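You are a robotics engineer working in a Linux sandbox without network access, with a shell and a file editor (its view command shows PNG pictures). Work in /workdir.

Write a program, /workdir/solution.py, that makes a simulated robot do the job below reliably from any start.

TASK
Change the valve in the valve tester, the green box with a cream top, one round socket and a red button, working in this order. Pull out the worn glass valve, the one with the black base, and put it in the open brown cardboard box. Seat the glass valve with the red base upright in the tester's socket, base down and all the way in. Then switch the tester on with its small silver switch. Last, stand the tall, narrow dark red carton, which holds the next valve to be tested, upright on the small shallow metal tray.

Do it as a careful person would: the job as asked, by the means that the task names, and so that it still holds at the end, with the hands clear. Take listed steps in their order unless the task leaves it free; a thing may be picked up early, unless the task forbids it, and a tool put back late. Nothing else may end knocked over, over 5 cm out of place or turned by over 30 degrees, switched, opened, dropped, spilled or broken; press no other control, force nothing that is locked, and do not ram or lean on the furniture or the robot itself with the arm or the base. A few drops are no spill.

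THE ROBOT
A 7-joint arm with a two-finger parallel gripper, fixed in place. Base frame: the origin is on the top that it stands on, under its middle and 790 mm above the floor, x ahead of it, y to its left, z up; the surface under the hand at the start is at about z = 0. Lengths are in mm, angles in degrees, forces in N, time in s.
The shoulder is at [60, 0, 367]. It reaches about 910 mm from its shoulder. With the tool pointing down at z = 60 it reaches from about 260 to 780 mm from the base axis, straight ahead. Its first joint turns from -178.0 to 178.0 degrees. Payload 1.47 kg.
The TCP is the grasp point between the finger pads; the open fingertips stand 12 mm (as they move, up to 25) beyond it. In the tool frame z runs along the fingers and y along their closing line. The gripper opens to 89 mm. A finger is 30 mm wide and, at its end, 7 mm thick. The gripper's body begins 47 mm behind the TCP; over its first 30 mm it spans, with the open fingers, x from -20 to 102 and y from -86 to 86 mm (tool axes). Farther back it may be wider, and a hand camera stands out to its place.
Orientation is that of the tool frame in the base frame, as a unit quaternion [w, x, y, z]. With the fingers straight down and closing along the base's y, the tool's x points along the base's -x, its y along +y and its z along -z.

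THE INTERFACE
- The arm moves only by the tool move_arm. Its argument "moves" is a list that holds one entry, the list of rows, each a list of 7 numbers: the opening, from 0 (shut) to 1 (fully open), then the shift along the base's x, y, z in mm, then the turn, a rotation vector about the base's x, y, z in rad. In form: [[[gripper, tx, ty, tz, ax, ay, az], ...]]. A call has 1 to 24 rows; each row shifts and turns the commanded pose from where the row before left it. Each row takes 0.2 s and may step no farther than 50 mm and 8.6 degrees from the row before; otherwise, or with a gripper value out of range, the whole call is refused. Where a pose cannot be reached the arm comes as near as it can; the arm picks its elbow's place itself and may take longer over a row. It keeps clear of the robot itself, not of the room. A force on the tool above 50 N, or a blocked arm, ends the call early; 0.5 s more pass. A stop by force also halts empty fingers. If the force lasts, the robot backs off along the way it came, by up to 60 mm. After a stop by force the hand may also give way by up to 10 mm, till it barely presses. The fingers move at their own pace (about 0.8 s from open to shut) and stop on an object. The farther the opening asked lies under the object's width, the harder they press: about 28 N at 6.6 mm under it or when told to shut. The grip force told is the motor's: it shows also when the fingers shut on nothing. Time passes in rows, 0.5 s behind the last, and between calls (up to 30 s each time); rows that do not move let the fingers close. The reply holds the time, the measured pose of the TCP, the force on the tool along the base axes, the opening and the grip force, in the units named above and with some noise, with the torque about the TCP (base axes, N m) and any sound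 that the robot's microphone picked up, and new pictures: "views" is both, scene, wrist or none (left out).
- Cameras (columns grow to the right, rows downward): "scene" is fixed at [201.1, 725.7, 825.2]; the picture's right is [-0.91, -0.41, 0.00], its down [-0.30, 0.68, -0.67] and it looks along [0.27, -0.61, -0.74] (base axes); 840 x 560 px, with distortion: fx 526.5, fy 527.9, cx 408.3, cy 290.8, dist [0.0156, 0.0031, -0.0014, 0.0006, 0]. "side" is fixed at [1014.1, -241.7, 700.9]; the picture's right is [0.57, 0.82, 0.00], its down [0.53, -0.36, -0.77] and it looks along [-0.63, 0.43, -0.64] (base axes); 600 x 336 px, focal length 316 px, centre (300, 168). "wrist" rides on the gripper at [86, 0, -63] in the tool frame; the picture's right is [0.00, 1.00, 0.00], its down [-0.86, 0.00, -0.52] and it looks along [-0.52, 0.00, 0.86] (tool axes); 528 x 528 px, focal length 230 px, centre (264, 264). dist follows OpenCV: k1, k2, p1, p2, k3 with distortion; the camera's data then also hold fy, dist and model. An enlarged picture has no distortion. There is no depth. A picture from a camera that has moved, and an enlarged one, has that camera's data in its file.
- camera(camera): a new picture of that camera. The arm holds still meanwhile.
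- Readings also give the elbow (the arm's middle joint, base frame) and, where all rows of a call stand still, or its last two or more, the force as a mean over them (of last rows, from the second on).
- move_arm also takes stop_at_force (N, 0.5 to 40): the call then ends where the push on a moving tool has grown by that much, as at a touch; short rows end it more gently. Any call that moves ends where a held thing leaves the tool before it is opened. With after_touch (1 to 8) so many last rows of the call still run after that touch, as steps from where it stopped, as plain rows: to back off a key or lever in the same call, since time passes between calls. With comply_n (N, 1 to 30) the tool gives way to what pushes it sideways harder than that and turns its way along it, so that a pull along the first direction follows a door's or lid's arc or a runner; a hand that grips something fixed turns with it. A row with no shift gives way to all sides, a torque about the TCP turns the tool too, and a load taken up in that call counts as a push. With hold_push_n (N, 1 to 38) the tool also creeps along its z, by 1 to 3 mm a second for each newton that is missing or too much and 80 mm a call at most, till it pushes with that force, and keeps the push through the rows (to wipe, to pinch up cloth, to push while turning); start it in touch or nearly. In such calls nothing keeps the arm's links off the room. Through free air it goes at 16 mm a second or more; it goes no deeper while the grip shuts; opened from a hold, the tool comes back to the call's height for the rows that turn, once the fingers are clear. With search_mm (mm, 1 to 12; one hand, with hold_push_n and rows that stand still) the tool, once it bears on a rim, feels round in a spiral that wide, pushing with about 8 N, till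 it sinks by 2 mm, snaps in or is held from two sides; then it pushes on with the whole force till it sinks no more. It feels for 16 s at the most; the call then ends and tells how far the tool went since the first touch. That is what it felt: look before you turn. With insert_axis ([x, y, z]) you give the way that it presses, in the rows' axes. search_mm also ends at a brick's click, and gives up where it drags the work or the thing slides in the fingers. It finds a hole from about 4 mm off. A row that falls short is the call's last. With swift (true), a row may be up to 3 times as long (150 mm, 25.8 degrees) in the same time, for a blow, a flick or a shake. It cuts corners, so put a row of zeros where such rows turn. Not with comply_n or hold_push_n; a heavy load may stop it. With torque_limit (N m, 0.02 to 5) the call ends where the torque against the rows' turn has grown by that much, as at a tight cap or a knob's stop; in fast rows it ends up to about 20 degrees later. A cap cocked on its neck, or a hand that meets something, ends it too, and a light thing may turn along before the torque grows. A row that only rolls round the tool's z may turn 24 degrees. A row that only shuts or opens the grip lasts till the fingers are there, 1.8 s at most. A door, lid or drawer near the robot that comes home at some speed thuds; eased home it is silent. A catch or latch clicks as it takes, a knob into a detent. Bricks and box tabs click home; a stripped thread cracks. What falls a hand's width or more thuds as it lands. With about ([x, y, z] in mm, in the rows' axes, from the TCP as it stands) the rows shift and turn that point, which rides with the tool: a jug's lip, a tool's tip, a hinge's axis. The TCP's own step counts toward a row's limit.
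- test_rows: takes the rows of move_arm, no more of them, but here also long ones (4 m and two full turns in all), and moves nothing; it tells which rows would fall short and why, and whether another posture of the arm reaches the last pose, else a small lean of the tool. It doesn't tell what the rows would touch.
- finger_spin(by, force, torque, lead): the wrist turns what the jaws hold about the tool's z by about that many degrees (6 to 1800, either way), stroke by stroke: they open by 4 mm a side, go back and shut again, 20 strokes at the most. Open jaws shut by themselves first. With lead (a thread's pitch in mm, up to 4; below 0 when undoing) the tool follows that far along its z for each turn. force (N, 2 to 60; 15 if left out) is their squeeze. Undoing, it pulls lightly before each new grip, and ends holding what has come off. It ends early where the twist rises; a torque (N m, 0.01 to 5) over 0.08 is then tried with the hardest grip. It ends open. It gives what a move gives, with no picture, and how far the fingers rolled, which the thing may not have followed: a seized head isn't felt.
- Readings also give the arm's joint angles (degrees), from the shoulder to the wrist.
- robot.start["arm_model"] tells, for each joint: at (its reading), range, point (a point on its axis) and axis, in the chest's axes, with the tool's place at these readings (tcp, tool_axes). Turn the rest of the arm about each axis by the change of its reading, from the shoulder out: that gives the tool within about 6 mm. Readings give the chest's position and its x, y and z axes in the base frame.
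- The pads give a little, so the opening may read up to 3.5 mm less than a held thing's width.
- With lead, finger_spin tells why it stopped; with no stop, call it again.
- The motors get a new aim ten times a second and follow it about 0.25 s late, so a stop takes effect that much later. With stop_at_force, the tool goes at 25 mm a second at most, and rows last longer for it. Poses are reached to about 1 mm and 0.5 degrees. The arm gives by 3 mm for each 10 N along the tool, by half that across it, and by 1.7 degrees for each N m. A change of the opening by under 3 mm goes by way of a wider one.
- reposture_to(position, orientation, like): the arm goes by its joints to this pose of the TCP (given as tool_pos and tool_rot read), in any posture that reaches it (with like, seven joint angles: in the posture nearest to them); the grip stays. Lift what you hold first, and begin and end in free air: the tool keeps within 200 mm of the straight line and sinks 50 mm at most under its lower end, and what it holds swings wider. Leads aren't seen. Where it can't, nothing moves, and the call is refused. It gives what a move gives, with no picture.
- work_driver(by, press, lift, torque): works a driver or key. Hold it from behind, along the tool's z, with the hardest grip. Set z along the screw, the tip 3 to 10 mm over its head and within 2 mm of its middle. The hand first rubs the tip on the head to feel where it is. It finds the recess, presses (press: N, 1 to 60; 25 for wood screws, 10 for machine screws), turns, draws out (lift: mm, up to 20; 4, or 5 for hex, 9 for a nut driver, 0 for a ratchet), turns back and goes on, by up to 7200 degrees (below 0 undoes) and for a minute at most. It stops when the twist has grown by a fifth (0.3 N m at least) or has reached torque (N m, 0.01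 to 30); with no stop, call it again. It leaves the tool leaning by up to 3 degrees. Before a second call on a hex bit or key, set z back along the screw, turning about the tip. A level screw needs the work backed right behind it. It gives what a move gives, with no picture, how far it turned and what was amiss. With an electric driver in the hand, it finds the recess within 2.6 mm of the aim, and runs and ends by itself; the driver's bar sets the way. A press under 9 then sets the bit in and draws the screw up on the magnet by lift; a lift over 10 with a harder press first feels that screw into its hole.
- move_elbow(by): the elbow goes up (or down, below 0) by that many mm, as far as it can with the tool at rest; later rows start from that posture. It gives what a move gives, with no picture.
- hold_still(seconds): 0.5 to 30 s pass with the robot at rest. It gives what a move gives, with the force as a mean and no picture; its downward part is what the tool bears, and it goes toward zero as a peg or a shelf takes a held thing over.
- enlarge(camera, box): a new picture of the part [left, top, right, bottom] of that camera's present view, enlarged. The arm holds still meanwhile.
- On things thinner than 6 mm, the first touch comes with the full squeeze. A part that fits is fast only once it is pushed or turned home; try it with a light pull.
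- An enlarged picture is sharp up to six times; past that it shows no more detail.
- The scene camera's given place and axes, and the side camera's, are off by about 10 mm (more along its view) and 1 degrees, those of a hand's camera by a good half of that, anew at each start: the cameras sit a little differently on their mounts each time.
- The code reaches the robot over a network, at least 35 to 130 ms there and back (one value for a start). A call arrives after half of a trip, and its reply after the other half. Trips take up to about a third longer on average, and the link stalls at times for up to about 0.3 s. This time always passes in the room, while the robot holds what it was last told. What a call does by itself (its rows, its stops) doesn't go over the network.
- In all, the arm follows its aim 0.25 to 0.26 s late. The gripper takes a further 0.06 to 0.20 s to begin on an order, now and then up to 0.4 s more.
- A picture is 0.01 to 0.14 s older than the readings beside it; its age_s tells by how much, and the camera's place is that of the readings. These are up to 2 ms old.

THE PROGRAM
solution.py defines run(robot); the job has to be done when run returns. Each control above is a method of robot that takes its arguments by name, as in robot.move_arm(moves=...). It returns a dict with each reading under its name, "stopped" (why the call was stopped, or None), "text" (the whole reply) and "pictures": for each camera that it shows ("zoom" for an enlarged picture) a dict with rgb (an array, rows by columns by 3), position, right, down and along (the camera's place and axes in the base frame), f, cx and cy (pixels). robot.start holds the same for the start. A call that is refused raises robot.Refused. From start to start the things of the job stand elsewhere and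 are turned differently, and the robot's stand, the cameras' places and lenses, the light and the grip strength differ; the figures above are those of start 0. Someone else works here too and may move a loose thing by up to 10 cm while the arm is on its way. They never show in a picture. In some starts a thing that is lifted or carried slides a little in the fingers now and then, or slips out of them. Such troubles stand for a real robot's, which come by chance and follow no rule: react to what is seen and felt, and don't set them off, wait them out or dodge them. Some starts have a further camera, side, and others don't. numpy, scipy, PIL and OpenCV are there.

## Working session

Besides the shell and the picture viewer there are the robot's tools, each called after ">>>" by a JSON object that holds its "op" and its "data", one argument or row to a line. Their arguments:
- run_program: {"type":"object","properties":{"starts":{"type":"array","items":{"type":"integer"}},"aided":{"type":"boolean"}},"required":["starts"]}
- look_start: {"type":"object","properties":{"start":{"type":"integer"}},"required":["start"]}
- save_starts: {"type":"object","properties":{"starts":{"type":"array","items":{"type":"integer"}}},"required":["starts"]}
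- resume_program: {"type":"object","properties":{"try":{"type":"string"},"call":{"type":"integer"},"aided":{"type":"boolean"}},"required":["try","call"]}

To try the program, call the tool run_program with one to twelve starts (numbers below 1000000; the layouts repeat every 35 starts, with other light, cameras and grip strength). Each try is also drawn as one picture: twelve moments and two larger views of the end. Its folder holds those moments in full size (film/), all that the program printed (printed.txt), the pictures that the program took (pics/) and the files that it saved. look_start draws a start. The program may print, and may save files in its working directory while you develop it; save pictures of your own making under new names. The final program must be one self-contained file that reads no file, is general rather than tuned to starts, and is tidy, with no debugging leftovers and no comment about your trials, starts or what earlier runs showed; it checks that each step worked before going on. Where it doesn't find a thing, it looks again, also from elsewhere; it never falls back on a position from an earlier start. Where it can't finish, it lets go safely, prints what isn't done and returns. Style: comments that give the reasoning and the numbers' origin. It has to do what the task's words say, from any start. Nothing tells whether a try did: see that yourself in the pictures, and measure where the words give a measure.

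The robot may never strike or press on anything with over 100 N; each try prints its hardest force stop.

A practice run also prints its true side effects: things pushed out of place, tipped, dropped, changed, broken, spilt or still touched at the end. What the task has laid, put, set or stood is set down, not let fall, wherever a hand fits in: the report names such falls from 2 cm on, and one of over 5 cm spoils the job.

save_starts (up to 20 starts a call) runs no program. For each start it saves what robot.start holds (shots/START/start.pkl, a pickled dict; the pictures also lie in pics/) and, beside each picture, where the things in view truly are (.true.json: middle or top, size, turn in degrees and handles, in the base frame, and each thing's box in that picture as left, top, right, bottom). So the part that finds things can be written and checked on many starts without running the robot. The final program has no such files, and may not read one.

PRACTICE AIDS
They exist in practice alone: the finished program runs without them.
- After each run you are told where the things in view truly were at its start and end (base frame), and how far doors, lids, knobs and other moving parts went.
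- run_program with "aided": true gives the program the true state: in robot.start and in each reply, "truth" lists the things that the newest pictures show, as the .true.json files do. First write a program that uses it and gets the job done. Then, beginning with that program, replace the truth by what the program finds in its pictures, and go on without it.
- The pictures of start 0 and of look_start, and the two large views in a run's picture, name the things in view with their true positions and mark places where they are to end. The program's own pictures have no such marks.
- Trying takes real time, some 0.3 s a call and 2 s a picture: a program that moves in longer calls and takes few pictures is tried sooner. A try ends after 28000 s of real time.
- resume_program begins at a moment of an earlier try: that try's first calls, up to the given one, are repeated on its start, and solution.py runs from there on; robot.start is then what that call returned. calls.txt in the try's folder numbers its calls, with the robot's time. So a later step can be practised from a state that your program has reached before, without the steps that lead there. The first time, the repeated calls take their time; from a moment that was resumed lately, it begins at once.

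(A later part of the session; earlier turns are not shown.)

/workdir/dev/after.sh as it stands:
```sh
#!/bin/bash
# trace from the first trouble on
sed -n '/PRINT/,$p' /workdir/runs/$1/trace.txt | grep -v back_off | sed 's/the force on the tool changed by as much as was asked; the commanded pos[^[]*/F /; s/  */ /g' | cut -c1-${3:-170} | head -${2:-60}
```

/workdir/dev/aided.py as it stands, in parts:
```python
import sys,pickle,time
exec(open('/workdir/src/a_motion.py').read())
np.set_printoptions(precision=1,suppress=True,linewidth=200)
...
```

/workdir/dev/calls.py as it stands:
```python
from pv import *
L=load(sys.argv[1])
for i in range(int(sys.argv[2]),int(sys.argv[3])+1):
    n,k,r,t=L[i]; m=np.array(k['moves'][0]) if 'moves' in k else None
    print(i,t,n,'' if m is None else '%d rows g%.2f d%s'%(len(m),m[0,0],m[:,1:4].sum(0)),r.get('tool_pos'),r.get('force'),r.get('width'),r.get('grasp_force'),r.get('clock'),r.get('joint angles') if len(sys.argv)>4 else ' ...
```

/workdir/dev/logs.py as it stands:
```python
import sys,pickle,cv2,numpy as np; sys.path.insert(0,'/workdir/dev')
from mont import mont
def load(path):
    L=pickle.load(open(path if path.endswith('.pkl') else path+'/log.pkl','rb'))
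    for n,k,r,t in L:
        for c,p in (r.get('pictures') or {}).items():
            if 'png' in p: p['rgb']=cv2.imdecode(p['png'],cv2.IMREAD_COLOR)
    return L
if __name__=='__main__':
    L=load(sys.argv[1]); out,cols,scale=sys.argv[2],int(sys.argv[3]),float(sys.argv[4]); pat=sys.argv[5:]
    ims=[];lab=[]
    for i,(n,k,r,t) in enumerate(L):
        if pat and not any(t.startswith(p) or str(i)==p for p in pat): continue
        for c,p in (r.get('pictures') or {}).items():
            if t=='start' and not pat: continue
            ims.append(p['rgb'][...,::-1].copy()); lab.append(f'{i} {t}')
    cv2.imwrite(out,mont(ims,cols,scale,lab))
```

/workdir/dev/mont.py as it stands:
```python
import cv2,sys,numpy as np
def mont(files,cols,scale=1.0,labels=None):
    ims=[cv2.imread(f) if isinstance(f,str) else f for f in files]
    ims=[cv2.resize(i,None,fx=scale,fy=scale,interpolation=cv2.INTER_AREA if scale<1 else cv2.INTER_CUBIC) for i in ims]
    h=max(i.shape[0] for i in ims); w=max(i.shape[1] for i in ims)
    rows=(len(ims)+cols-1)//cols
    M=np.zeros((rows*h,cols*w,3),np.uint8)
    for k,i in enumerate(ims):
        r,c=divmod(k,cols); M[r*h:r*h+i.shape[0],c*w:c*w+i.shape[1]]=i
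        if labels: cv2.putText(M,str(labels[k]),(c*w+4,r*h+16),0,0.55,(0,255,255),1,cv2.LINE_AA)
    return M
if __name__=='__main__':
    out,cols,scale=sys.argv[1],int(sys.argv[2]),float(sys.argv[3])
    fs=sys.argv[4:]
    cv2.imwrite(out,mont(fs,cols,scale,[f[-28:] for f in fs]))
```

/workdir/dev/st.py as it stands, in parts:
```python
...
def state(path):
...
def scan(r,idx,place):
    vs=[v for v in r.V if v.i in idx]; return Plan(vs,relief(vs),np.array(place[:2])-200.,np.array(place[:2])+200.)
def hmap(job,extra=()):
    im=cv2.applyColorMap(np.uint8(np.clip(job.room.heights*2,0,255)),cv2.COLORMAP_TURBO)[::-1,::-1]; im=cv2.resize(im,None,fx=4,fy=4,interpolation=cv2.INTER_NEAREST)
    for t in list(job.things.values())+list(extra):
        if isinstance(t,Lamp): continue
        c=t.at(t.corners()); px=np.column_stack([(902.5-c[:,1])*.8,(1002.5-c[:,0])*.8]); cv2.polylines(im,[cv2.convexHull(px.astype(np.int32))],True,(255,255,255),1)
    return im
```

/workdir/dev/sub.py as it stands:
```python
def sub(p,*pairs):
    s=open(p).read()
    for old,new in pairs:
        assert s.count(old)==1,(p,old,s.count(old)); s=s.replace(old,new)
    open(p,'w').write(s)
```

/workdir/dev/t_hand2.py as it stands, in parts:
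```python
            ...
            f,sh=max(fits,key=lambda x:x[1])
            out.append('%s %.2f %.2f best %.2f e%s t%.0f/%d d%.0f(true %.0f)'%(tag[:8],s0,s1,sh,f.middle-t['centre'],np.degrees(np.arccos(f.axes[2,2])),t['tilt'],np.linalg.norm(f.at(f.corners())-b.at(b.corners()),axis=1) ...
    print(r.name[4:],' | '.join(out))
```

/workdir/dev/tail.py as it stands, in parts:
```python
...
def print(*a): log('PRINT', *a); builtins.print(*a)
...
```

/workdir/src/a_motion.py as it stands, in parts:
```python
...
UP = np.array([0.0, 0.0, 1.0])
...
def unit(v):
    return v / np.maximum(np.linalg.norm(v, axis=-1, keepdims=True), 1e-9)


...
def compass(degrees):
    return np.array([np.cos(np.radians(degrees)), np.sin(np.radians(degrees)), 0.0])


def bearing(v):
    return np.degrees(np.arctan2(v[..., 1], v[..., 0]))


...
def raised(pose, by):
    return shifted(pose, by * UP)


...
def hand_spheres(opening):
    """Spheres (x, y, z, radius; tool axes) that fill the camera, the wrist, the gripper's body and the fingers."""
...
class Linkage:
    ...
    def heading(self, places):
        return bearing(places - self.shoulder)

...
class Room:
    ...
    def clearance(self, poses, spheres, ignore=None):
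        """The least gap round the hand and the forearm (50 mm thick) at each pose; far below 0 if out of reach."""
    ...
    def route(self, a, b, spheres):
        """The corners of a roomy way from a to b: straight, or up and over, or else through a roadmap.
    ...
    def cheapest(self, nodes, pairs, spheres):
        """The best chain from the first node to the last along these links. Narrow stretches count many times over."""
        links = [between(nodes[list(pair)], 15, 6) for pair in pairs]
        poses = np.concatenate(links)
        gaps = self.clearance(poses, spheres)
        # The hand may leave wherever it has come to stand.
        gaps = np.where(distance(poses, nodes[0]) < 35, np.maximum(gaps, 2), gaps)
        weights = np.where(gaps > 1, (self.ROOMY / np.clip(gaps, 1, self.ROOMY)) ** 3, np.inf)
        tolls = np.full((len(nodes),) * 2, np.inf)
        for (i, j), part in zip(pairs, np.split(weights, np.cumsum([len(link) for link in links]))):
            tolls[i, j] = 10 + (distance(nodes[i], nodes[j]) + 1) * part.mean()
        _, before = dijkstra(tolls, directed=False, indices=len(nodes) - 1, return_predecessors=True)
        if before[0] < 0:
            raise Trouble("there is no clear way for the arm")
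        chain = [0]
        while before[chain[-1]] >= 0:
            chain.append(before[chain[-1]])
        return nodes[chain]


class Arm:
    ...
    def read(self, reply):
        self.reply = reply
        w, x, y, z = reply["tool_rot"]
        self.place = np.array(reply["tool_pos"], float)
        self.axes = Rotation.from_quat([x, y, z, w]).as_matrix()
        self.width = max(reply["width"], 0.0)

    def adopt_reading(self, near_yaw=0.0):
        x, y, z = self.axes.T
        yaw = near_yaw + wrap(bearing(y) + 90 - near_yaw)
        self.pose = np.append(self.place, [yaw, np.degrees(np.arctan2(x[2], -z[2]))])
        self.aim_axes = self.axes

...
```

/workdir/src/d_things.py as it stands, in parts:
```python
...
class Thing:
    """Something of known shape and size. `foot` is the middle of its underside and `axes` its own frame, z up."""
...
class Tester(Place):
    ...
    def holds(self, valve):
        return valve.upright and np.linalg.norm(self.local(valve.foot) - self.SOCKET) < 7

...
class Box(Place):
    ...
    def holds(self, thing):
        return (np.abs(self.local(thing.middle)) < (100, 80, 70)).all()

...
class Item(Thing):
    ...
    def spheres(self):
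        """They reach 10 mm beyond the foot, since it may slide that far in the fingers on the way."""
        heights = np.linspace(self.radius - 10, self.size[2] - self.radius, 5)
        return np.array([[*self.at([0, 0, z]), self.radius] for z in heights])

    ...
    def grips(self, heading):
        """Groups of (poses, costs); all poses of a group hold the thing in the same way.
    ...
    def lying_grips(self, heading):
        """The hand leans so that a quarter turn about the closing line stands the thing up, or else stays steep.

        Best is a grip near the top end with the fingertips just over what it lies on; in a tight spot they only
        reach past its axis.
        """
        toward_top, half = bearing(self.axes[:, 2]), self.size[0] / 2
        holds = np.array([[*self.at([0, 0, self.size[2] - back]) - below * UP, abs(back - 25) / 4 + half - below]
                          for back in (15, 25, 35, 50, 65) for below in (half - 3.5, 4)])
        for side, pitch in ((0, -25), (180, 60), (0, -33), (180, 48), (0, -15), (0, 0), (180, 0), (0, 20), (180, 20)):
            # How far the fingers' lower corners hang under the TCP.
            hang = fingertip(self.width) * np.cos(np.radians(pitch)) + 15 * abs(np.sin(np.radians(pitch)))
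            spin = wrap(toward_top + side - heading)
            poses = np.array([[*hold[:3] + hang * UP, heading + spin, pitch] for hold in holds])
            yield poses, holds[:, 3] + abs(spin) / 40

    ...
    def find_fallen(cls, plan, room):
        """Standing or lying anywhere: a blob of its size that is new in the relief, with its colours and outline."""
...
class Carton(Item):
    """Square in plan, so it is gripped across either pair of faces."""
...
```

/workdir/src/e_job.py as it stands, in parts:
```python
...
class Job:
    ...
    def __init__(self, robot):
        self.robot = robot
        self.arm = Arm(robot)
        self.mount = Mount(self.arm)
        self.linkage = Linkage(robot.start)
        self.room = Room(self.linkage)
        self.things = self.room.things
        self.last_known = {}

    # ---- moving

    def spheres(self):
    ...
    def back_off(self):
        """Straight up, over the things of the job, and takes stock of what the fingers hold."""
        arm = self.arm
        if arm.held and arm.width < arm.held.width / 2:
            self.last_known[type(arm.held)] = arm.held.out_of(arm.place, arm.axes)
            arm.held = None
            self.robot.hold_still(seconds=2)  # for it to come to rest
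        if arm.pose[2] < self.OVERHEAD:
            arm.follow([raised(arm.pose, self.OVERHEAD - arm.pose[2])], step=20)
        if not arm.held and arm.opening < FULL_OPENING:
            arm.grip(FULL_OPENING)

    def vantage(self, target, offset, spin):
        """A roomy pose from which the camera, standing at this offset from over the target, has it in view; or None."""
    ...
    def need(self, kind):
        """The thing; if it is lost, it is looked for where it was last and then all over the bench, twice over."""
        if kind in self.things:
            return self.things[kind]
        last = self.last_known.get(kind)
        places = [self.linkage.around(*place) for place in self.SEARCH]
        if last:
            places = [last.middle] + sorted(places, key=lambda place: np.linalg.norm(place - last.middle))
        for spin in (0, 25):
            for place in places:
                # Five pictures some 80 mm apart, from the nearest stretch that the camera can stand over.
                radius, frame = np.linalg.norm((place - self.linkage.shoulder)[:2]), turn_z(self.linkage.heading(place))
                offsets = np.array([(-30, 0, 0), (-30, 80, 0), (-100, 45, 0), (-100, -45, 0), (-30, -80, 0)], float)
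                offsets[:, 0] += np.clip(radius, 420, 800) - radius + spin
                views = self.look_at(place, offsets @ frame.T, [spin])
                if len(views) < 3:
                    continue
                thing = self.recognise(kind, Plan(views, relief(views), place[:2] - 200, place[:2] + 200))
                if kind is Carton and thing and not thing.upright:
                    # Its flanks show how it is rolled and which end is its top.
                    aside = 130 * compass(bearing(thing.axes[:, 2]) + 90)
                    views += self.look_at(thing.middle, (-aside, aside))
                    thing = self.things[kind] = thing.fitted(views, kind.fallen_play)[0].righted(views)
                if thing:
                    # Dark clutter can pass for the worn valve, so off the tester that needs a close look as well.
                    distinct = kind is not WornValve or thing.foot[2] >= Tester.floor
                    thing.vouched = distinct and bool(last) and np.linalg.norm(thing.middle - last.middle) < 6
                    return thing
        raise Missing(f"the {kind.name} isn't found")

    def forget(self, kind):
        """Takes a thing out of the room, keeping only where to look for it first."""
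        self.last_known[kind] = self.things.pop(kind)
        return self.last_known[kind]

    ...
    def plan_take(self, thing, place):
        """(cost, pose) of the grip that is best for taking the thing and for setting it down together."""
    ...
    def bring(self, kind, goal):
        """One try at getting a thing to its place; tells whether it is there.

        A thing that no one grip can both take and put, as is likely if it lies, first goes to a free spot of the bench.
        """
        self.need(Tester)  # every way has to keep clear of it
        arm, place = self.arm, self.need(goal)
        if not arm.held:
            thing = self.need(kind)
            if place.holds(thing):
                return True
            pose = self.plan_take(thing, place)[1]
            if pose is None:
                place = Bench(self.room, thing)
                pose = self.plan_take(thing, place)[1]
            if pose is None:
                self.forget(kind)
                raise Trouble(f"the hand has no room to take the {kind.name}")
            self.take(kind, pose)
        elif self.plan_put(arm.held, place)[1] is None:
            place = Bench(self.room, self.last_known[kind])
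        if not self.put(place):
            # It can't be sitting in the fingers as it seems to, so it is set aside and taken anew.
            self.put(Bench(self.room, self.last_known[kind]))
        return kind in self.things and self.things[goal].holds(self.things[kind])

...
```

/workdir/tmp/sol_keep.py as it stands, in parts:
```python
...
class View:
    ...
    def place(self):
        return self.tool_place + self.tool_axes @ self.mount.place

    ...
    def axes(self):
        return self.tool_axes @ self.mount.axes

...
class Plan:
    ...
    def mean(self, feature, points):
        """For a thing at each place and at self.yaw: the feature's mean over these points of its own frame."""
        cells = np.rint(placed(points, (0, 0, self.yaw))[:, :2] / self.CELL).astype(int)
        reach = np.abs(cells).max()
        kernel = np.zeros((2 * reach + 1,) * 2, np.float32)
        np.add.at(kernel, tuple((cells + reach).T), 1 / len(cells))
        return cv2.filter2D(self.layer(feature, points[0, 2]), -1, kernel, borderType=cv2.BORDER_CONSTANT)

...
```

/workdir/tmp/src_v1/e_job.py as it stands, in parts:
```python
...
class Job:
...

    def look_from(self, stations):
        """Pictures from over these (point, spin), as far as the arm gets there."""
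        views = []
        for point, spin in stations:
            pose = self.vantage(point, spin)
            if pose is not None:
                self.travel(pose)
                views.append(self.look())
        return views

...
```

```bash
cd /workdir && dev/after.sh 025_start217 600 200 | grep -v '^ fit' | head -70; ls runs/025_start217 runs/025_start217/film | head -40
```

```text
PRINT Trying again: the dark red carton slipped out of the fingers
[126-125 t250 c5.6] recognise(Carton, Plan) -> Carton[500.2 240.7 33.2] y-132 t90 err[0.2 0.5 0.1] tt90 
PRINT Trying again: there is no clear way for the arm
[126-125 t250 c0.1] plan_take(Carton[500.2 240.7 33.2] y-132 t90, Tray[562.2 212.4 0. ] y57 t0) -> (inf, None) 
[126-125 t250 c0.1] plan_take(Carton[500.2 240.7 33.2] y-132 t90, Bench[533.2 206.5 0. ] y24 t0) -> (inf, None) 
PRINT Trying again: the hand has no room to take the dark red carton
[136-135 t286 c7.0] recognise(Carton, Plan) -> Carton[566.1 172.4 33.6] y-171 t91 err[ 0.2 0.7 -0.1] tt90 
[140-139 t310 c0.1] plan_take(Carton[499.9 240.8 33.5] y-139 t90, Tray[562.2 212.4 0. ] y57 t0) -> (inf, None) 
[140-139 t310 c0.1] plan_take(Carton[499.9 240.8 33.5] y-139 t90, Bench[532.9 206.7 0. ] y24 t0) -> (inf, None) 
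PRINT Trying again: the hand has no room to take the dark red carton
[150-149 t333 c6.8] recognise(Carton, Plan) -> Carton[565.9 172.3 34. ] y-149 t90 err[-0.1 0.6 0.8] tt90 
[154-153 t355 c0.2] plan_take(Carton[500. 240.8 33.5] y-154 t90, Tray[562.2 212.4 0. ] y57 t0) -> (inf, None) 
[154-153 t355 c0.2] plan_take(Carton[500. 240.8 33.5] y-154 t90, Bench[532.9 206.6 0. ] y24 t0) -> (inf, None) 
PRINT Trying again: the hand has no room to take the dark red carton
[164-163 t379 c7.3] recognise(Carton, Plan) -> Carton[566. 172.2 33.7] y180 t91 err[ 0.2 0.6 -0.1] tt90 
[168-167 t402 c0.2] plan_take(Carton[500. 240.7 33.4] y-162 t90, Tray[562.2 212.4 0. ] y57 t0) -> (inf, None) 
[168-167 t402 c0.1] plan_take(Carton[500. 240.7 33.4] y-162 t90, Bench[532.9 206.4 0. ] y24 t0) -> (inf, None) 
PRINT Trying again: the hand has no room to take the dark red carton
[178-177 t425 c5.6] recognise(Carton, Plan) -> Carton[566.1 172.4 33.3] y-177 t91 err[ 0.2 0.7 -0.4] tt90 
PRINT Trying again: there is no clear way for the arm
[180-179 t440 c0.1] plan_take(Carton[566.1 172.4 33.3] y-177 t91, Tray[562.2 212.4 0. ] y57 t0) -> (35.96, [510.8 230.2 44.7 133.7 -25. ]) 
[181-181 t448 c0.1] confirm(Carton) -> [-0.2 -0.7 0. ] 
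[180-189 t460 c0.1] take(Carton, [510.8 230.2 44.7 133.7 -25. ]) -> None 
 STOP 194 stopped in row 3: F [570.9, 202.9, 82.5] [-1.5, -0.1, 0.2] 38.0
[192-195 t472 c0.0] lower([570.8 203.2 82.4 132.9 66.1], Tray[562.2 212.4 0. ] y57 t0) -> True [ 0.2 -0.3 0.1] gap 20
[198-198 t476 c0.1] confirm(Carton) -> [-0.4 -0.3 0. ] 
[190-198 t476 c0.2] put(Tray[562.2 212.4 0. ] y57 t0) -> True 
PRINT All steps are done.
real 1182 clock 485
runs/025_start217:
calls.txt
film
film.png
log.pkl
pics
printed.txt
solution.py
trace.txt

runs/025_start217/film:
00_0s.png
01_17s.png
02_52s.png
03_106s.png
04_132s.png
05_155s.png
06_183s.png
07_217s.png
08_268s.png
09_348s.png
10_415s.png
11_485s.png
```

```bash
cd /workdir && cat dev/moved.py | cut -c1-250; ls runs | wc -l; grep -l "slipped out" runs/*/printed.txt | tr '\n' ' '; cat dev/hook_move.py | cut -c1-220
```

```text
import sys,pickle,numpy as np
for path in sys.argv[1:]:
    L=pickle.load(open(path+'/log.pkl','rb')); seen={}; out=[]
    for i,(n,k,r,t) in enumerate(L):
        if 'tool_pos' in r: p=np.array(r['tool_pos'])
        if not r.get('pictures'): continue
        for u in r.get('truth',[]):
            c=u.get('centre',u.get('top'))
            if c is None: continue
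            c=np.array(c); S=seen.setdefault(u['name'],[]); cap={'power valve':2,'radio microphone pack':4}.get(u['name'],1)
            if S and min(np.linalg.norm(s-c) for s in S)<6: continue
            if len(S)>=cap and np.linalg.norm(c-p)>95: out.append('%s@%d(%s)%s'%(u['name'],i,t,c))
            S.append(c)
    print(path.split('/')[-1],out)
115
runs/011_start7/printed.txt runs/012_start51/printed.txt runs/013_start0/printed.txt runs/013_start1/printed.txt runs/013_start11/printed.txt runs/013_start13/printed.txt runs/013_start5/printed.txt runs/013_start9/printed.txt runs/014_start73/printed.txt runs/015_start0/printed.txt runs/015_start1/printed.txt runs/015_start11/printed.txt runs/015_start13/printed.txt runs/015_start19/printed.txt runs/015_start5/printed.txt runs/015_start53/printed.txt runs/015_start9/printed.txt runs/016_start105/printed.txt runs/016_start44/printed.txt runs/016_start46/printed.txt runs/017_start105/printed.txt runs/017_start11/printed.txt runs/017_start13/printed.txt runs/017_start46/printed.txt runs/017_start5/printed.txt runs/017_start53/printed.txt runs/019_start11/printed.txt runs/019_start140/printed.txt runs/019_start151/printed.txt runs/019_start46/printed.txt runs/019_start48/printed.txt runs/019_start81/printed.txt runs/020_start11/printed.txt runs/020_start140/printed.txt runs/020_start143/printed.txt runs/020_start147/printed.txt runs/020_start150/printed.txt runs/020_start154/printed.txt runs/020_start157/printed.txt runs/020_start81/printed.txt runs/024_start175/printed.txt runs/024_start176/printed.txt runs/024_start179/printed.txt runs/024_start184/printed.txt runs/024_start185/printed.txt runs/024_start190/printed.txt runs/024_start192/printed.txt runs/024_start194/printed.txt runs/025_start210/printed.txt runs/025_start212/printed.txt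 runs/025_start213/printed.txt runs/025_start217/printed.txt runs/025_start219/printed.txt runs/025_start222/printed.txt runs/025_start225/printed.txt runs/025_start229/printed.txt def HOOK(rb):
    rng=np.random.default_rng(int(np.asarray(rb.start['pictures']['wrist']['rgb']).sum())); sv=Job.survey
    def foot_gap(job,thing):
        P=thing.at(rectangle((0,0),thing.size[:2],12,6,0)[0]); room=job.room
        d=ndimage.distance_transform_edt(room.heights<15)*CELL; g=ndimage.map_coordinates(d,((P-GROUND[0,0])/CELL).T[:2],order=1).min()+5
        for k,t in job.things.items():
            if k is type(thing) or k in (Lamp,WornValve): continue
            l=np.abs(t.local(P)[:,:2])-np.array(t.size[:2])/2; g=min(g,(np.linalg.norm(np.maximum(l,0),axis=1)+np.minimum(l.max(1),0)).min())
            if thing.covers(t.foot,0): g=-1
        return g
    def survey(self,attempt):
        r=sv(self,attempt)
        for k in (Box,Tray,Carton,RedValve):
            if rng.random()<0.7 and k in self.things:
                t=self.things[k]; far=rng.choice([12,25,50,75,100])
                for i in range(200):
                    n=k(t.foot+far*(1-i/250)*compass(rng.uniform(0,360)),turn_z(t.yaw+rng.uniform(-20,20)*(rng.random()<.5)))
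                    if foot_gap(self,n)>10: self.things[k]=n; log('HOOK moved',k.__name__,n.foot-t.foot,round(n.yaw-t.yaw)); break
        return r
    Job.survey=survey
```

```bash
cd /workdir && python3 dev/logs.py 025_start225 tmp/m225.png 3 0.8 48 50 52 54 56 100 2>&1 | tail -3; python3 dev/calls.py runs/025_start225 40 58 | cut -c1-200
```

```text
    L=pickle.load(open(path if path.endswith('.pkl') else path+'/log.pkl','rb'))
                  ~~~~^^^^^^^^^^^^^^^^^^^^^^^^^^^^^^^^^^^^^^^^^^^^^^^^^^^^^^^^^
FileNotFoundError: [Errno 2] No such file or directory: '025_start225/log.pkl'
40 take_WornValve move_arm 2 rows g0.00 d[0. 0. 0.] [731.7, -53.3, 117.2] [0.0, 0.2, 0.5] 28.1 27.7 108.9  
41 take_WornValve move_arm 6 rows g0.00 d[ 0.  0. 70.] [730.8, -53.3, 186.4] [-0.5, 0.4, -0.9] 28.1 28.2 110.8  
42  move_arm 18 rows g0.00 d[-280.5  310.1   23.7] [450.4, 256.0, 211.3] [0.2, -1.1, 0.1] 28.1 28.3 119.1  
43  move_arm 1 rows g0.67 d[0. 0. 0.] [450.4, 256.2, 210.9] [0.1, 0.6, 0.1] 59.8 0.2 120.5  
44  move_arm 1 rows g0.00 d[0. 0. 0.] [450.4, 256.2, 210.8] [0.1, 0.2, 0.1] 0.0 22.9 122.0  
45 back_off hold_still  [450.4, 256.2, 210.8] [0.9, -0.1, 0.2] 0.0 23.0 124.6  
46 back_off move_arm 1 rows g1.00 d[0. 0. 0.] [450.4, 256.1, 210.8] [-0.6, -0.1, 0.8] 88.8 0.1 126.2  
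47 look_at move_arm 3 rows g1.00 d[-61.5 -43.7  29.3] [390.8, 212.8, 240.7] [-0.7, 0.2, -0.1] 88.8 0.0 130.4  
48 look_at move_arm 2 rows g1.00 d[0. 0. 0.] [391.0, 213.2, 240.4] [-0.2, -0.2, 0.4] 88.8 0.1 131.4  
49 look_at move_arm 4 rows g1.00 d[-41.6  56.8 -40. ] [348.6, 270.2, 201.3] [0.8, -0.3, -0.6] 88.8 0.0 132.9  
50 look_at move_arm 2 rows g1.00 d[0. 0. 0.] [348.7, 269.9, 201.4] [-0.6, -0.4, 0.4] 88.8 0.1 133.9  
51 look_at move_arm 6 rows g1.00 d[-51.2 -49.1  90. ] [297.0, 218.4, 290.6] [0.0, 0.1, -0.3] 88.8 0.0 135.7  
52 look_at move_arm 2 rows g1.00 d[0. 0. 0.] [297.2, 218.4, 290.6] [0.1, 0.1, -0.3] 88.8 0.1 136.7  
53 look_at move_arm 4 rows g1.00 d[ 45.8 -62.9   0. ] [342.8, 152.1, 290.2] [-0.2, -0.8, 0.3] 88.8 0.0 138.1  
54 look_at move_arm 2 rows g1.00 d[0. 0. 0.] [342.6, 152.5, 290.2] [-0.4, -1.2, -0.5] 88.8 0.1 139.1  
55 look_at move_arm 5 rows g1.00 d[ 81.7  -6.1 -50. ] [426.3, 148.9, 238.2] [0.3, 0.7, 0.2] 88.8 0.1 140.8  
56 look_at move_arm 2 rows g1.00 d[0. 0. 0.] [426.2, 149.1, 238.4] [0.2, -0.6, -0.3] 88.8 0.1 141.8  
57 look_at move_arm 6 rows g1.00 d[-131.7   77.8  -40. ] [297.0, 227.2, 199.7] [0.6, 0.2, -0.1] 88.8 0.1 151.6  
58 look_at move_arm 2 rows g1.00 d[0. 0. 0.] [297.6, 226.7, 199.6] [-0.8, -0.3, 0.2] 88.8 0.1 152.5  
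```

```bash
cd /workdir && python3 dev/logs.py runs/025_start225 tmp/m225.png 3 0.9 48 50 52 54 56 58 2>&1 | tail -3; python3 dev/moved.py runs/02[1-3]_* 2>&1 | cut -c1-200 | head -30
```

```text
Traceback (most recent call last):
  File "/workdir/dev/moved.py", line 3, in <module>
    L=pickle.load(open(path+'/log.pkl','rb')); seen={}; out=[]
                  ~~~~^^^^^^^^^^^^^^^^^^^^^^
FileNotFoundError: [Errno 2] No such file or directory: 'runs/021_start11/log.pkl'
```

View /workdir/tmp/m225.png

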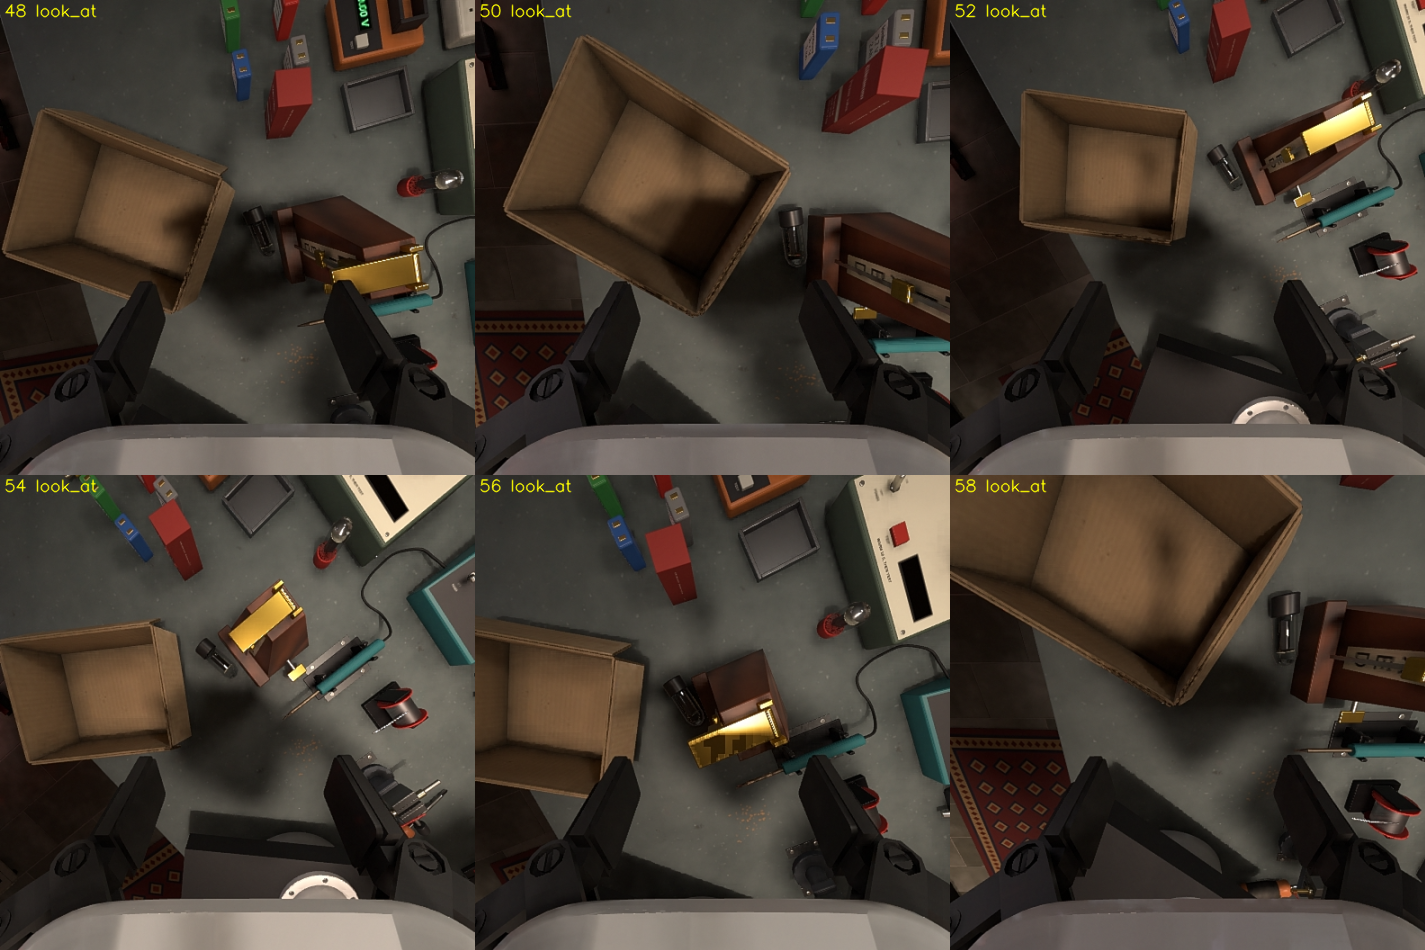

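```bash
cd /workdir && for d in runs/*/; do [ -f $d/log.pkl ] && [ -f $d/trace.txt ] && grep -q "valve with the .* slipped" $d/trace.txt && echo "$(basename $d) $(grep -m1 -o 'the [a-z]* base slipped' $d/trace.txt) $(sed -n '/base slipped/,$p' $d/trace.txt | grep -m1 'recognise(.*Valve' | cut -c1-140)"; done; cat dev/pv.py | cut -c1-240; nproc; free -g | head -2; df -h /workdir | tail -1
```

```text
011_start7 the red base slipped [85-84 t173 c2.0] recognise(RedValve, Plan) -> RedValve[564.3 313.4  15.5] y0 t90 err[2.1 4.7 0.5] tt91 
013_start1 the black base slipped 
013_start5 the black base slipped [56-55 t123 c0.7] recognise(WornValve, Plan) -> WornValve[374.6 -91.6  15.5] y0 t90 err[-230.1 -165.5    0.5] tt91 
013_start9 the red base slipped [85-84 t166 c1.1] recognise(RedValve, Plan) -> RedValve[657.8 144.4   0. ] y0 t0 err[ 0.8  0.4 -0.5] tt0 
014_start73 the black base slipped 
015_start1 the black base slipped [59-58 t133 c2.9] recognise(WornValve, Plan) -> WornValve[605.4 281.4  15.5] y0 t90 err[-0.4 -0.1  0.5] tt91 
015_start19 the red base slipped [89-88 t170 c0.9] recognise(RedValve, Plan) -> RedValve[601.6 106.6   0. ] y0 t0 err[ 0.6  0.6 -0.5] tt0 
015_start5 the black base slipped [58-57 t127 c4.8] recognise(WornValve, Plan) -> None 
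015_start53 the red base slipped [88-87 t189 c2.2] recognise(RedValve, Plan) -> RedValve[534.6 259.1  15.5] y0 t90 err[-0.5 -0.5  0.5] tt91 
015_start9 the red base slipped [92-91 t179 c1.1] recognise(RedValve, Plan) -> RedValve[651.4 145.8  15.5] y0 t90 err[-0.4  0.2  0.5] tt91 
016_start44 the red base slipped [87-86 t180 c1.0] recognise(RedValve, Plan) -> RedValve[657.7 131.2   0. ] y0 t0 err[ 0.7  0.2 -0.5] tt0 
017_start5 the black base slipped [57-56 t131 c7.6] recognise(WornValve, Plan) -> WornValve[742.8 -16.6  75.5] y0 t90 err[-0.3 -0.1  0.5] tt91 
017_start53 the red base slipped [84-83 t187 c2.3] recognise(RedValve, Plan) -> RedValve[533.3 254.7  15.5] y0 t90 err[ 0.  -1.1  0.5] tt91 
024_start175 the red base slipped [98-97 t202 c3.1] recognise(RedValve, Plan) -> RedValve[532.8 249.9  15.5] y0 t90 err[-0.9  0.   0.5] tt91 
024_start179 the black base slipped [58-57 t129 c0.6] recognise(WornValve, Plan) -> None 
024_start184 the black base slipped [57-56 t127 c5.7] recognise(WornValve, Plan) -> WornValve[735.9  28.1  75.5] y0 t90 err[-0.7 -0.1  0.5] tt91 
024_start185 the red base slipped [89-88 t178 c1.1] recognise(RedValve, Plan) -> RedValve[437.7 277.5   0. ] y0 t0 err[ 0.7  0.5 -0.5] tt0 
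024_start192 the red base slipped [91-90 t195 c1.0] recognise(RedValve, Plan) -> RedValve[365.1 191.   15.5] y0 t90 err[ 1.1 -0.1  0.5] tt91 
024_start194 the black base slipped [64-63 t130 c3.5] recognise(WornValve, Plan) -> WornValve[784.  -43.9  75.5] y0 t90 err[0.2 0.6 0.5] tt91 
025_start210 the red base slipped [85-84 t179 c2.0] recognise(RedValve, Plan) -> RedValve[614.9  41.6  15.5] y0 t90 err[0.  1.  0.5] tt91 
025_start212 the red base slipped [85-84 t179 c2.1] recognise(RedValve, Plan) -> None 
025_start213 the red base slipped [81-80 t174 c0.7] recognise(RedValve, Plan) -> RedValve[506.7  25.3  15.5] y0 t90 err[ 0.6 -0.1  0.5] tt91 
025_start219 the black base slipped [60-59 t139 c9.3] recognise(WornValve, Plan) -> WornValve[729.3  32.9  75.5] y0 t90 err[-0.2 -0.3  0.5] tt91 
025_start222 the black base slipped [60-59 t145 c1.1] recognise(WornValve, Plan) -> WornValve[417.2 413.4   6. ] y0 t0 err[ 0.2 -0.6 -0.5] tt0 
025_start225 the black base slipped [57-56 t142 c2.1] recognise(WornValve, Plan) -> None 
025_start229 the red base slipped [88-87 t183 c0.7] recognise(RedValve, Plan) -> RedValve[634.6 111.8   0. ] y0 t0 err[ 0.6  0.8 -0.5] tt0 
import sys,glob,pickle,time,os; sys.path.insert(0,'/workdir/dev')
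for _f in sorted(glob.glob('/workdir/src/[a-e]_*.py')): exec(compile(open(_f).read(),_f,'exec'))
from logs import load; from mont import mont
np.set_printoptions(precision=1,suppress=True,linewidth=200)
class Run:
        s.name=path.split('/')[-1]; L=load(path); s.L=L
        class R: start=L[0][2]
        s.arm=arm=Arm(R); s.mount=Mount(arm); s.V=[]; s.truth={}
        for i,(n,k,r,t) in enumerate(L[1:],1):
            if 'tool_pos' in r: arm.read(r)
            for c,p in (r.get('pictures') or {}).items():
                if c in('wrist','zoom'):
                    v=View(p,arm,s.mount); v.tag=t; v.i=i; v.truth=r.get('truth',[]); s.V.append(v)
        for v in s.views('survey')[::-1]:
            for t in v.truth:
                c=np.array(t.get('centre',t.get('top',[0,0,0]))); n=t['name']
                n={'mailing carton':'box','boxed power valve':'carton','parts tray':'tray','valve tester socket':'socket','valve tester':'tester'}.get(n,n)
                if n=='power valve': n='worn' if c[2]>80 else 'red'
                if n=='radio microphone pack': n+=str(c[0])
                s.truth[n]=dict(t,c=c)
        so=s.truth['socket']['c']; s.panel=np.array([*(so+turn_z(-135)@[-30,-25,0])[:2],-135.])
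        f=f'/workdir/tmp/fix_{s.name}.npy'
        if os.path.exists(f): s.mount.correct(np.load(f))
    def views(s,*tags): return [v for v in s.V if v.tag in tags]
RUNS=sorted(glob.glob('/workdir/runs/007_*'))
def ortho(v,spot,size,z,res=0.5):
    u,w=np.meshgrid(np.arange(-size[0]/2,size[0]/2,res)+res/2,-np.arange(-size[1]/2,size[1]/2,res)-res/2)
    return cv2.remap(v.rgb[...,::-1].copy(),v.project(placed(np.stack([u,w,0*u+z],-1),spot)).astype(np.float32),None,cv2.INTER_CUBIC)
def bench(r):
    r.mount.bench_tint=np.zeros(2)
    g=np.stack(np.meshgrid(np.arange(300,750,10.),np.arange(0,550,10.),[0.]),-1).reshape(-1,3)
    r.mount.bench_tint=np.nanmedian(np.concatenate([sample(tint(v).astype(np.float32),v.project(g)) for v in r.views('survey')]),0)
def show(m,lo=0,hi=1): 
    im=cv2.cvtColor((ramp(np.nan_to_num(m),lo,hi)*255).astype(np.uint8),cv2.COLOR_GRAY2BGR); im[np.isnan(m)]=(90,0,0); return im
def bgr(v,gain=1): return cv2.convertScaleAbs(v.rgb[...,::-1].copy(),alpha=gain)
def dots(im,px,col=(0,255,0)):
    for p in px: cv2.circle(im,(int(p[0]*4),int(p[1]*4)),5,col,-1,cv2.LINE_AA,2)
    return im
def tr(v,name,near):
    c=[t for t in v.truth if t['name']==name]; return min(c,key=lambda t:np.linalg.norm(np.array(t['centre'])-near)) if c else None
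2
               total        used        free      shared  buff/cache   available
Mem:               3           0           3           0           0           3
/dev/vda        252G  5.8G   76G   8% /
```

```bash
cd /workdir && python3 dev/calls.py runs/025_start217 122 128 | cut -c1-160; python3 dev/calls.py runs/025_start217 134 141 | cut -c1-160;  python3 dev/calls.py runs/025_start217 175 182 | cut -c1-160; grep -c "no clear way" runs/02*/trace.txt | grep -v ':0'; cat > dev/t_way.py <<'EOF'
from st import *
r,job=state('../runs/025_start217'); L=r.L
job.things.pop(RedValve,None); job.things.pop(WornValve,None); job.things.pop(Carton)
way=unit(np.array([66,-68.4,0])); t=Carton([500,240.8,33.5],np.column_stack([UP,np.cross(way,UP),way])); job.things[Carton]=t
job.arm.read(L[125][2]); job.arm.adopt_reading(20); print(job.arm.pose)
aside = 130 * compass(bearing(t.axes[:, 2]) + 90)
for o in (-aside,aside):
    p=job.vantage(t.middle,o,0); print(p, job.room.clearance(p[None],job.spheres()))
    for k in range(4):
        try: print([np.round(x) for x in job.room.route(job.arm.pose,p,job.spheres())])
        except Trouble as e: print(e)
for poses,costs in t.grips(job.linkage.heading(t.foot)):
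    print(poses[0,3:], np.min([job.room.clearance(raised(poses,u),hand_spheres(t.opening),Carton) for u in (0,35,70)],0))
cv2.imwrite('/workdir/tmp/h217.png',hmap(job))
EOF
cd dev && python3 t_way.py
```

```text
122 look_at move_arm 8 rows g1.00 d[ -68.1  198.5 -109.3] [369.2, 159.1, 240.8] [0.1, 0.2, 0.4] 88.5 0.0 246.1  
123 look_at move_arm 2 rows g1.00 d[0. 0. 0.] [369.1, 159.0, 240.5] [-0.2, 0.5, -0.5] 88.5 0.1 247.1  
124 look_at move_arm 5 rows g1.00 d[80.1 -8.6  0. ] [448.4, 149.6, 239.1] [0.6, 0.0, -0.2] 88.5 0.1 248.7  
125 look_at move_arm 2 rows g1.00 d[0. 0. 0.] [448.2, 149.8, 239.3] [-0.2, -0.4, -0.2] 88.5 0.0 249.7  
126 look_at move_arm 4 rows g1.00 d[39.3 39.   0. ] [487.6, 188.9, 240.6] [-0.5, -0.4, -0.5] 88.5 0.1 267.5  
127 look_at move_arm 2 rows g1.00 d[0. 0. 0.] [487.1, 188.6, 239.9] [0.1, -0.7, -0.7] 88.5 0.1 268.5  
128 look_at move_arm 4 rows g1.00 d[-57.4  53.5   0. ] [430.6, 242.9, 240.9] [0.4, 0.9, 0.1] 88.5 0.0 272.6  
134 look_at move_arm 4 rows g1.00 d[102.8   5.    0. ] [519.5, 117.2, 242.7] [0.3, -0.6, -0.3] 88.5 0.1 285.1  
135 look_at move_arm 2 rows g1.00 d[0. 0. 0.] [518.3, 117.9, 243.3] [-0.9, -0.3, -0.5] 88.5 0.0 286.0  
136 look_at move_arm 8 rows g1.00 d[ 33.1 140.1 -40. ] [549.5, 257.5, 201.1] [0.2, -0.8, -0.6] 88.5 0.1 301.6  
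137 look_at move_arm 2 rows g1.00 d[0. 0. 0.] [549.4, 257.4, 201.1] [0.0, 0.4, 0.1] 88.5 0.1 302.6  
138 look_at move_arm 9 rows g1.00 d[-122.  -148.4   40. ] [427.1, 109.1, 243.1] [0.3, 0.2, 0.1] 88.5 0.0 308.6  
139 look_at move_arm 2 rows g1.00 d[0. 0. 0.] [427.4, 109.2, 243.0] [-0.3, -0.8, -0.1] 88.5 0.0 309.7  
140 look_at move_arm 5 rows g1.00 d[62.2 80.1  0. ] [490.2, 194.3, 240.9] [0.0, 0.0, 0.0] 88.5 0.0 313.7  
141 look_at move_arm 2 rows g1.00 d[0. 0. 0.] [490.0, 193.9, 240.8] [0.5, 0.0, -0.4] 88.5 0.1 314.7  
175 look_at move_arm 2 rows g1.00 d[0. 0. 0.] [418.1, 98.2, 202.6] [0.1, -0.5, 0.5] 88.5 0.0 418.9  
176 look_at move_arm 7 rows g1.00 d[95.5 20.3 40. ] [515.5, 118.2, 241.0] [0.7, -0.1, 0.3] 88.5 0.0 424.4  
177 look_at move_arm 2 rows g1.00 d[0. 0. 0.] [515.5, 118.2, 241.1] [0.5, 0.1, -0.6] 88.5 0.1 425.4  
178 look_at move_arm 8 rows g1.00 d[ 33.5 140.2 -40. ] [549.0, 257.9, 200.1] [-0.3, -0.1, -0.3] 88.5 0.0 439.6  
179 look_at move_arm 2 rows g1.00 d[0. 0. 0.] [549.0, 257.4, 200.2] [1.1, -0.1, -1.2] 88.5 0.1 440.5  
180 take_Carton move_arm 17 rows g1.00 d[-37.7 -27.2 -85.3] [511.2, 231.4, 115.9] [-0.4, -0.6, 1.1] 88.5 0.0 447.2  
181 confirm_Carton move_arm 2 rows g1.00 d[0. 0. 0.] [511.2, 231.4, 115.8] [-1.2, 0.9, -0.8] 88.5 0.1 448.2  
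182 take_Carton move_arm 1 rows g0.59 d[0. 0. 0.] [511.2, 231.4, 115.8] [0.3, -0.7, 0.0] 52.6 0.0 449.4  
runs/025_start217/trace.txt:2
[448.2 149.8 239.3  20.7  23.1]
[426.3 108.6 240.   37.   42.5] [30.2]
there is no clear way for the arm
there is no clear way for the arm
there is no clear way for the arm
there is no clear way for the arm
[547.9 257.6 200.   27.7  -4. ] [70.5]
[array([479., 148., 239.,  23.,  10.]), array([548., 258., 200.,  28.,  -4.])]
[array([473., 173., 255.,  23.,  23.]), array([548., 258., 200.,  28.,  -4.])]
[array([485., 175., 259.,  27.,  13.]), array([548., 258., 200.,  28.,  -4.])]
[array([491., 160., 250.,  20.,  22.]), array([548., 258., 200.,  28.,  -4.])]
[-46. -25.] [ -5.   -3.1 -10.8  -7.3  -5.   -4.9  -7.3  -4.5  -7.4  -6.9]
[134.  60.] [ -5.4  -4.7  -3.6  -3.2  -8.9  -6.1 -13.8 -13.8 -10.5  -8.2]
[-46. -33.] [ -4.5  -4.5  -7.7  -5.6 -10.1  -8.1  -7.6  -4.   -8.5  -7.1]
[134.  48.] [ -4.6  -4.3  -3.8  -1.7 -10.3  -6.   -8.6  -8.3  -9.7  -7.2]
[-46. -15.] [-10.7  -6.7  -5.   -4.5  -6.7  -3.7  -6.9  -6.2  -8.6  -6.7]
[-46.   0.] [ -6.3  -3.7  -7.1  -4.4  -7.2  -6.8  -9.2  -6.9 -13.5  -9.1]
[134.   0.] [ -6.3  -3.7  -7.1  -4.4  -7.2  -6.8  -9.2  -6.9 -13.5  -9.1]
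[-46.  20.] [-7.3 -7.1 -8.3 -6.7 -9.7 -6.7 -9.9 -7.5 -3.8 -1.1]
[134.  20.] [-9.4 -4.6 -8.4 -7.  -6.  -3.9 -7.3 -5.5 -7.7 -7. ]
```

```bash
cd /workdir && python3 dev/logs.py runs/025_start217 tmp/m217.png 2 1.0 127 181 2>&1 | tail -3; python3 - <<'EOF'
import cv2,numpy as np
a=cv2.imread('/workdir/tmp/m217.png'); h=cv2.imread('/workdir/tmp/h217.png'); print(a.shape,h.shape)
h=h[150:150+528,250:900]; cv2.imwrite('/workdir/tmp/m217b.png',np.hstack([a,h]))
EOF
```

```text
(528, 1056, 3) (724, 1044, 3)
```

View /workdir/tmp/m217b.png

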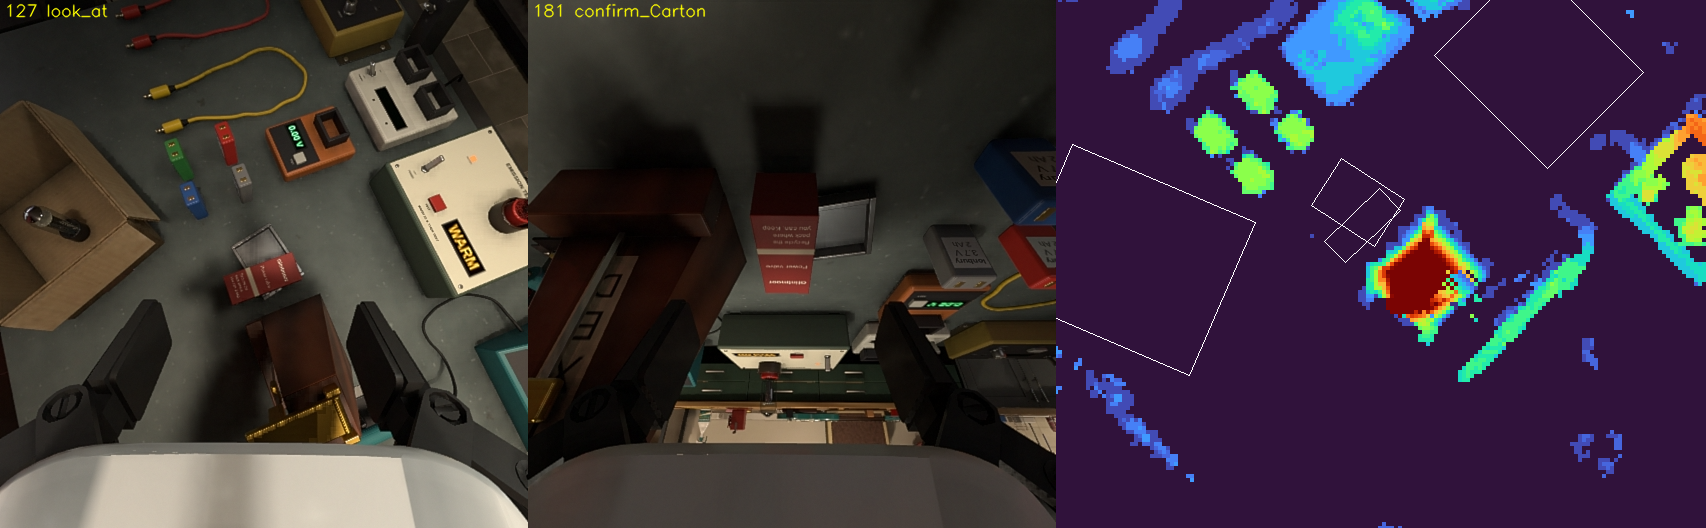

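```bash
cd /workdir && cp -r src tmp/src_025 && python3 - <<'EOF'
import sys; sys.path.insert(0,'dev')
from sub import sub
sub('src/a_motion.py',
("""        if before[0] < 0:
            raise Trouble""","""        if before[0] < 0:
            self.mishaps.append(nodes[-1])
            raise Trouble"""))
sub('src/d_things.py',
("""for back in (15, 25, 35, 50, 65) for below in (half - 3.5, 4)])""",
 """for back in (15, 25, *range(35, self.size[2] - 10, 15)) for below in (half - 3.5, 4)])"""))
sub('src/e_job.py',
("""                    # Its flanks show how it is rolled and which end is its top.
""","""                    # Its flanks show how it is rolled and which end is its top; only then does it count as found.
                    self.forget(kind)
"""),
("""        self.last_known = {}

""","""        self.last_known = {}
        self.slipped = False  # whether the thing of the present step has just fallen from the fingers

"""),
("""            arm.held = None
            self.robot.hold_still""","""            arm.held, self.slipped = None, True
            self.robot.hold_still"""),
("""            if place.holds(thing):
                return True
            pose = self.plan_take(thing, place)[1]
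            if pose is None:
""","""            pose, slipped, self.slipped = self.plan_take(thing, place)[1], self.slipped, False
            # What has merely fallen into its place is set down anew, if the hand can get at it.
            if place.holds(thing) and (pose is None or not slipped):
                return True
            if pose is None:
"""))
EOF
cat > dev/t_prop.py <<'EOF'
"""first search round after logged valve falls through find_fallen, with and without slopes"""
from st import *
import re
for p in sys.argv[1:]:
    txt=open('../runs/'+p+'/trace.txt').read(); k=txt.index('base slipped'); kind=RedValve if 'red base slipped' in txt[k-5:k+15] else WornValve
    ends=[int(m) for m in re.findall(r'\[(\d+)-\d+ .*recognise\(%s, Plan\)'%kind.__name__,txt[k:])][:int(os.environ.get('N',1))]
    r,job=state('../runs/'+p); L=r.L; job.things.pop(kind,None); job.things.pop(WornValve,None)
    for end in ends:
        vs=[v for v in r.V if end-16<v.i<end and L[v.i][3] in('look_at','look_from')][-5:]
        c0=np.mean([v.place for v in vs],0); ts=[t for v in vs for t in v.truth if t['name']=='power valve' and abs(t['tilt'])>30]
        if not ts: print(p,'none lying'); continue
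        t=min(ts,key=lambda t:np.linalg.norm(np.array(t['centre'])[:2]-c0[:2])); c=np.array(t['centre']); plan=scan(r,[v.i for v in vs],c); out=[]
        for slopes,play in (((0,),None),((0,20,-20),None),((0,20,-20),(8,8,6,6,6,8))):
            kind.slopes,kind.fallen_play=slopes,play; shares=[]; ft=Thing.fitted; t0=time.time()
            def fitted(s,*a,**k): x=ft(s,*a,**k); shares.append(x[1]); return x
            Thing.fitted=fitted; th=kind.find_fallen(plan,job.room); Thing.fitted=ft
            out.append('%s %.2f %.0fs'%(None if th is None else '%s t%.0f'%(np.round(th.middle-c,1),np.degrees(np.arccos(th.axes[2,2]))),max(shares+[0]),time.time()-t0))
        print(p,kind.__name__,end,'tilt',t['tilt'],' | '.join(out),flush=True)
EOF
cd dev && (N=2 timeout 550 python3 t_prop.py 025_start212 025_start210 025_start213 024_start192 024_start175 > ../tmp/p1.txt 2>&1 & timeout 550 python3 t_prop.py 025_start219 024_start194 024_start184 025_start225 017_start53 015_start9 015_start1 > ../tmp/p2.txt 2>&1; wait; cat ../tmp/p1.txt ../tmp/p2.txt)
```

```text
025_start212 RedValve 85 tilt 109 None 0.37 2s | [1.1 0.9 6.4] t110 0.63 6s | [-1.1  1.5  0.6] t107 0.99 5s
025_start212 RedValve 95 tilt 109 None 0.43 2s | [-3.1 -2.2  6.4] t110 0.71 5s | [-1.2  1.4  1.2] t107 0.98 5s
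025_start210 RedValve 85 tilt 91 [0.  1.  0.5] t90 0.80 1s | [0.  1.  0.5] t90 0.80 5s | [0.4 0.7 0.4] t93 0.88 5s
025_start210 RedValve 95 tilt 91 [0.2 0.6 0.5] t90 0.73 2s | [0.2 0.6 0.5] t90 0.73 4s | [ 2.2 -0.1 -4.1] t101 0.77 4s
025_start213 RedValve 81 tilt 91 [ 0.6 -0.1  0.5] t90 0.89 1s | [ 0.6 -0.1  0.5] t90 0.89 2s | [0.9 0.2 3.6] t87 0.91 2s
025_start213 RedValve 104 tilt 91 [1.5 0.4 0.5] t90 0.89 1s | [1.5 0.4 0.5] t90 0.89 3s | [1.5 0.4 1.9] t89 0.84 3s
024_start192 RedValve 91 tilt 91 [ 1.1 -0.1  0.5] t90 0.85 1s | [ 1.1 -0.1  0.5] t90 0.85 2s | [1.1 0.5 3.8] t88 0.87 2s
024_start192 RedValve 125 tilt 91 [ 1.3 -0.2  0.5] t90 0.77 1s | [ 1.3 -0.2  0.5] t90 0.77 2s | [ 1.5 -0.9  4.6] t87 0.80 3s
024_start175 RedValve 98 tilt 91 [-0.9  0.1  0.5] t90 0.78 1s | [-0.9  0.1  0.5] t90 0.78 3s | [ 1.1  0.3 -4.8] t101 0.84 2s
024_start175 RedValve 122 tilt 91 [-0.2 -0.7  0.5] t90 0.80 1s | [-0.2 -0.7  0.5] t90 0.80 3s | [-0.  -0.2 -1. ] t96 0.83 2s
025_start219 WornValve 60 tilt 91 [-0.2 -0.3  0.5] t90 0.55 15s | [-0.2 -0.3  0.5] t90 0.55 37s | [ 0.1 -0.1 -0. ] t93 0.72 38s
024_start194 WornValve 64 tilt 91 [0.2 0.6 0.5] t90 0.76 3s | [0.2 0.6 0.5] t90 0.76 7s | [ 0.3  0.8 -0.3] t92 0.76 7s
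024_start184 WornValve 57 tilt 91 [-0.7 -0.1  0.5] t90 0.72 3s | [-0.7 -0.1  0.5] t90 0.72 8s | [-0.5  0.4 -0.1] t91 0.79 9s
025_start225 WornValve 57 tilt 91 None 0.49 2s | None 0.49 4s | None 0.60 5s
017_start53 RedValve 84 tilt 91 [ 0.  -1.1  0.5] t90 0.81 1s | [ 0.  -1.1  0.5] t90 0.81 3s | [ 1.  -1.1 -1.9] t98 0.82 2s
015_start9 RedValve 92 tilt 91 [-0.4  0.2  0.5] t90 0.81 1s | [-0.4  0.2  0.5] t90 0.81 2s | [ 0.8  1.1 -3.2] t100 0.87 2s
015_start1 WornValve 59 tilt 91 [-0.4 -0.1  0.5] t90 0.68 2s | [-0.4 -0.1  0.5] t90 0.68 5s | [ 2.6 -3.1  0.1] t64 0.69 6s
```

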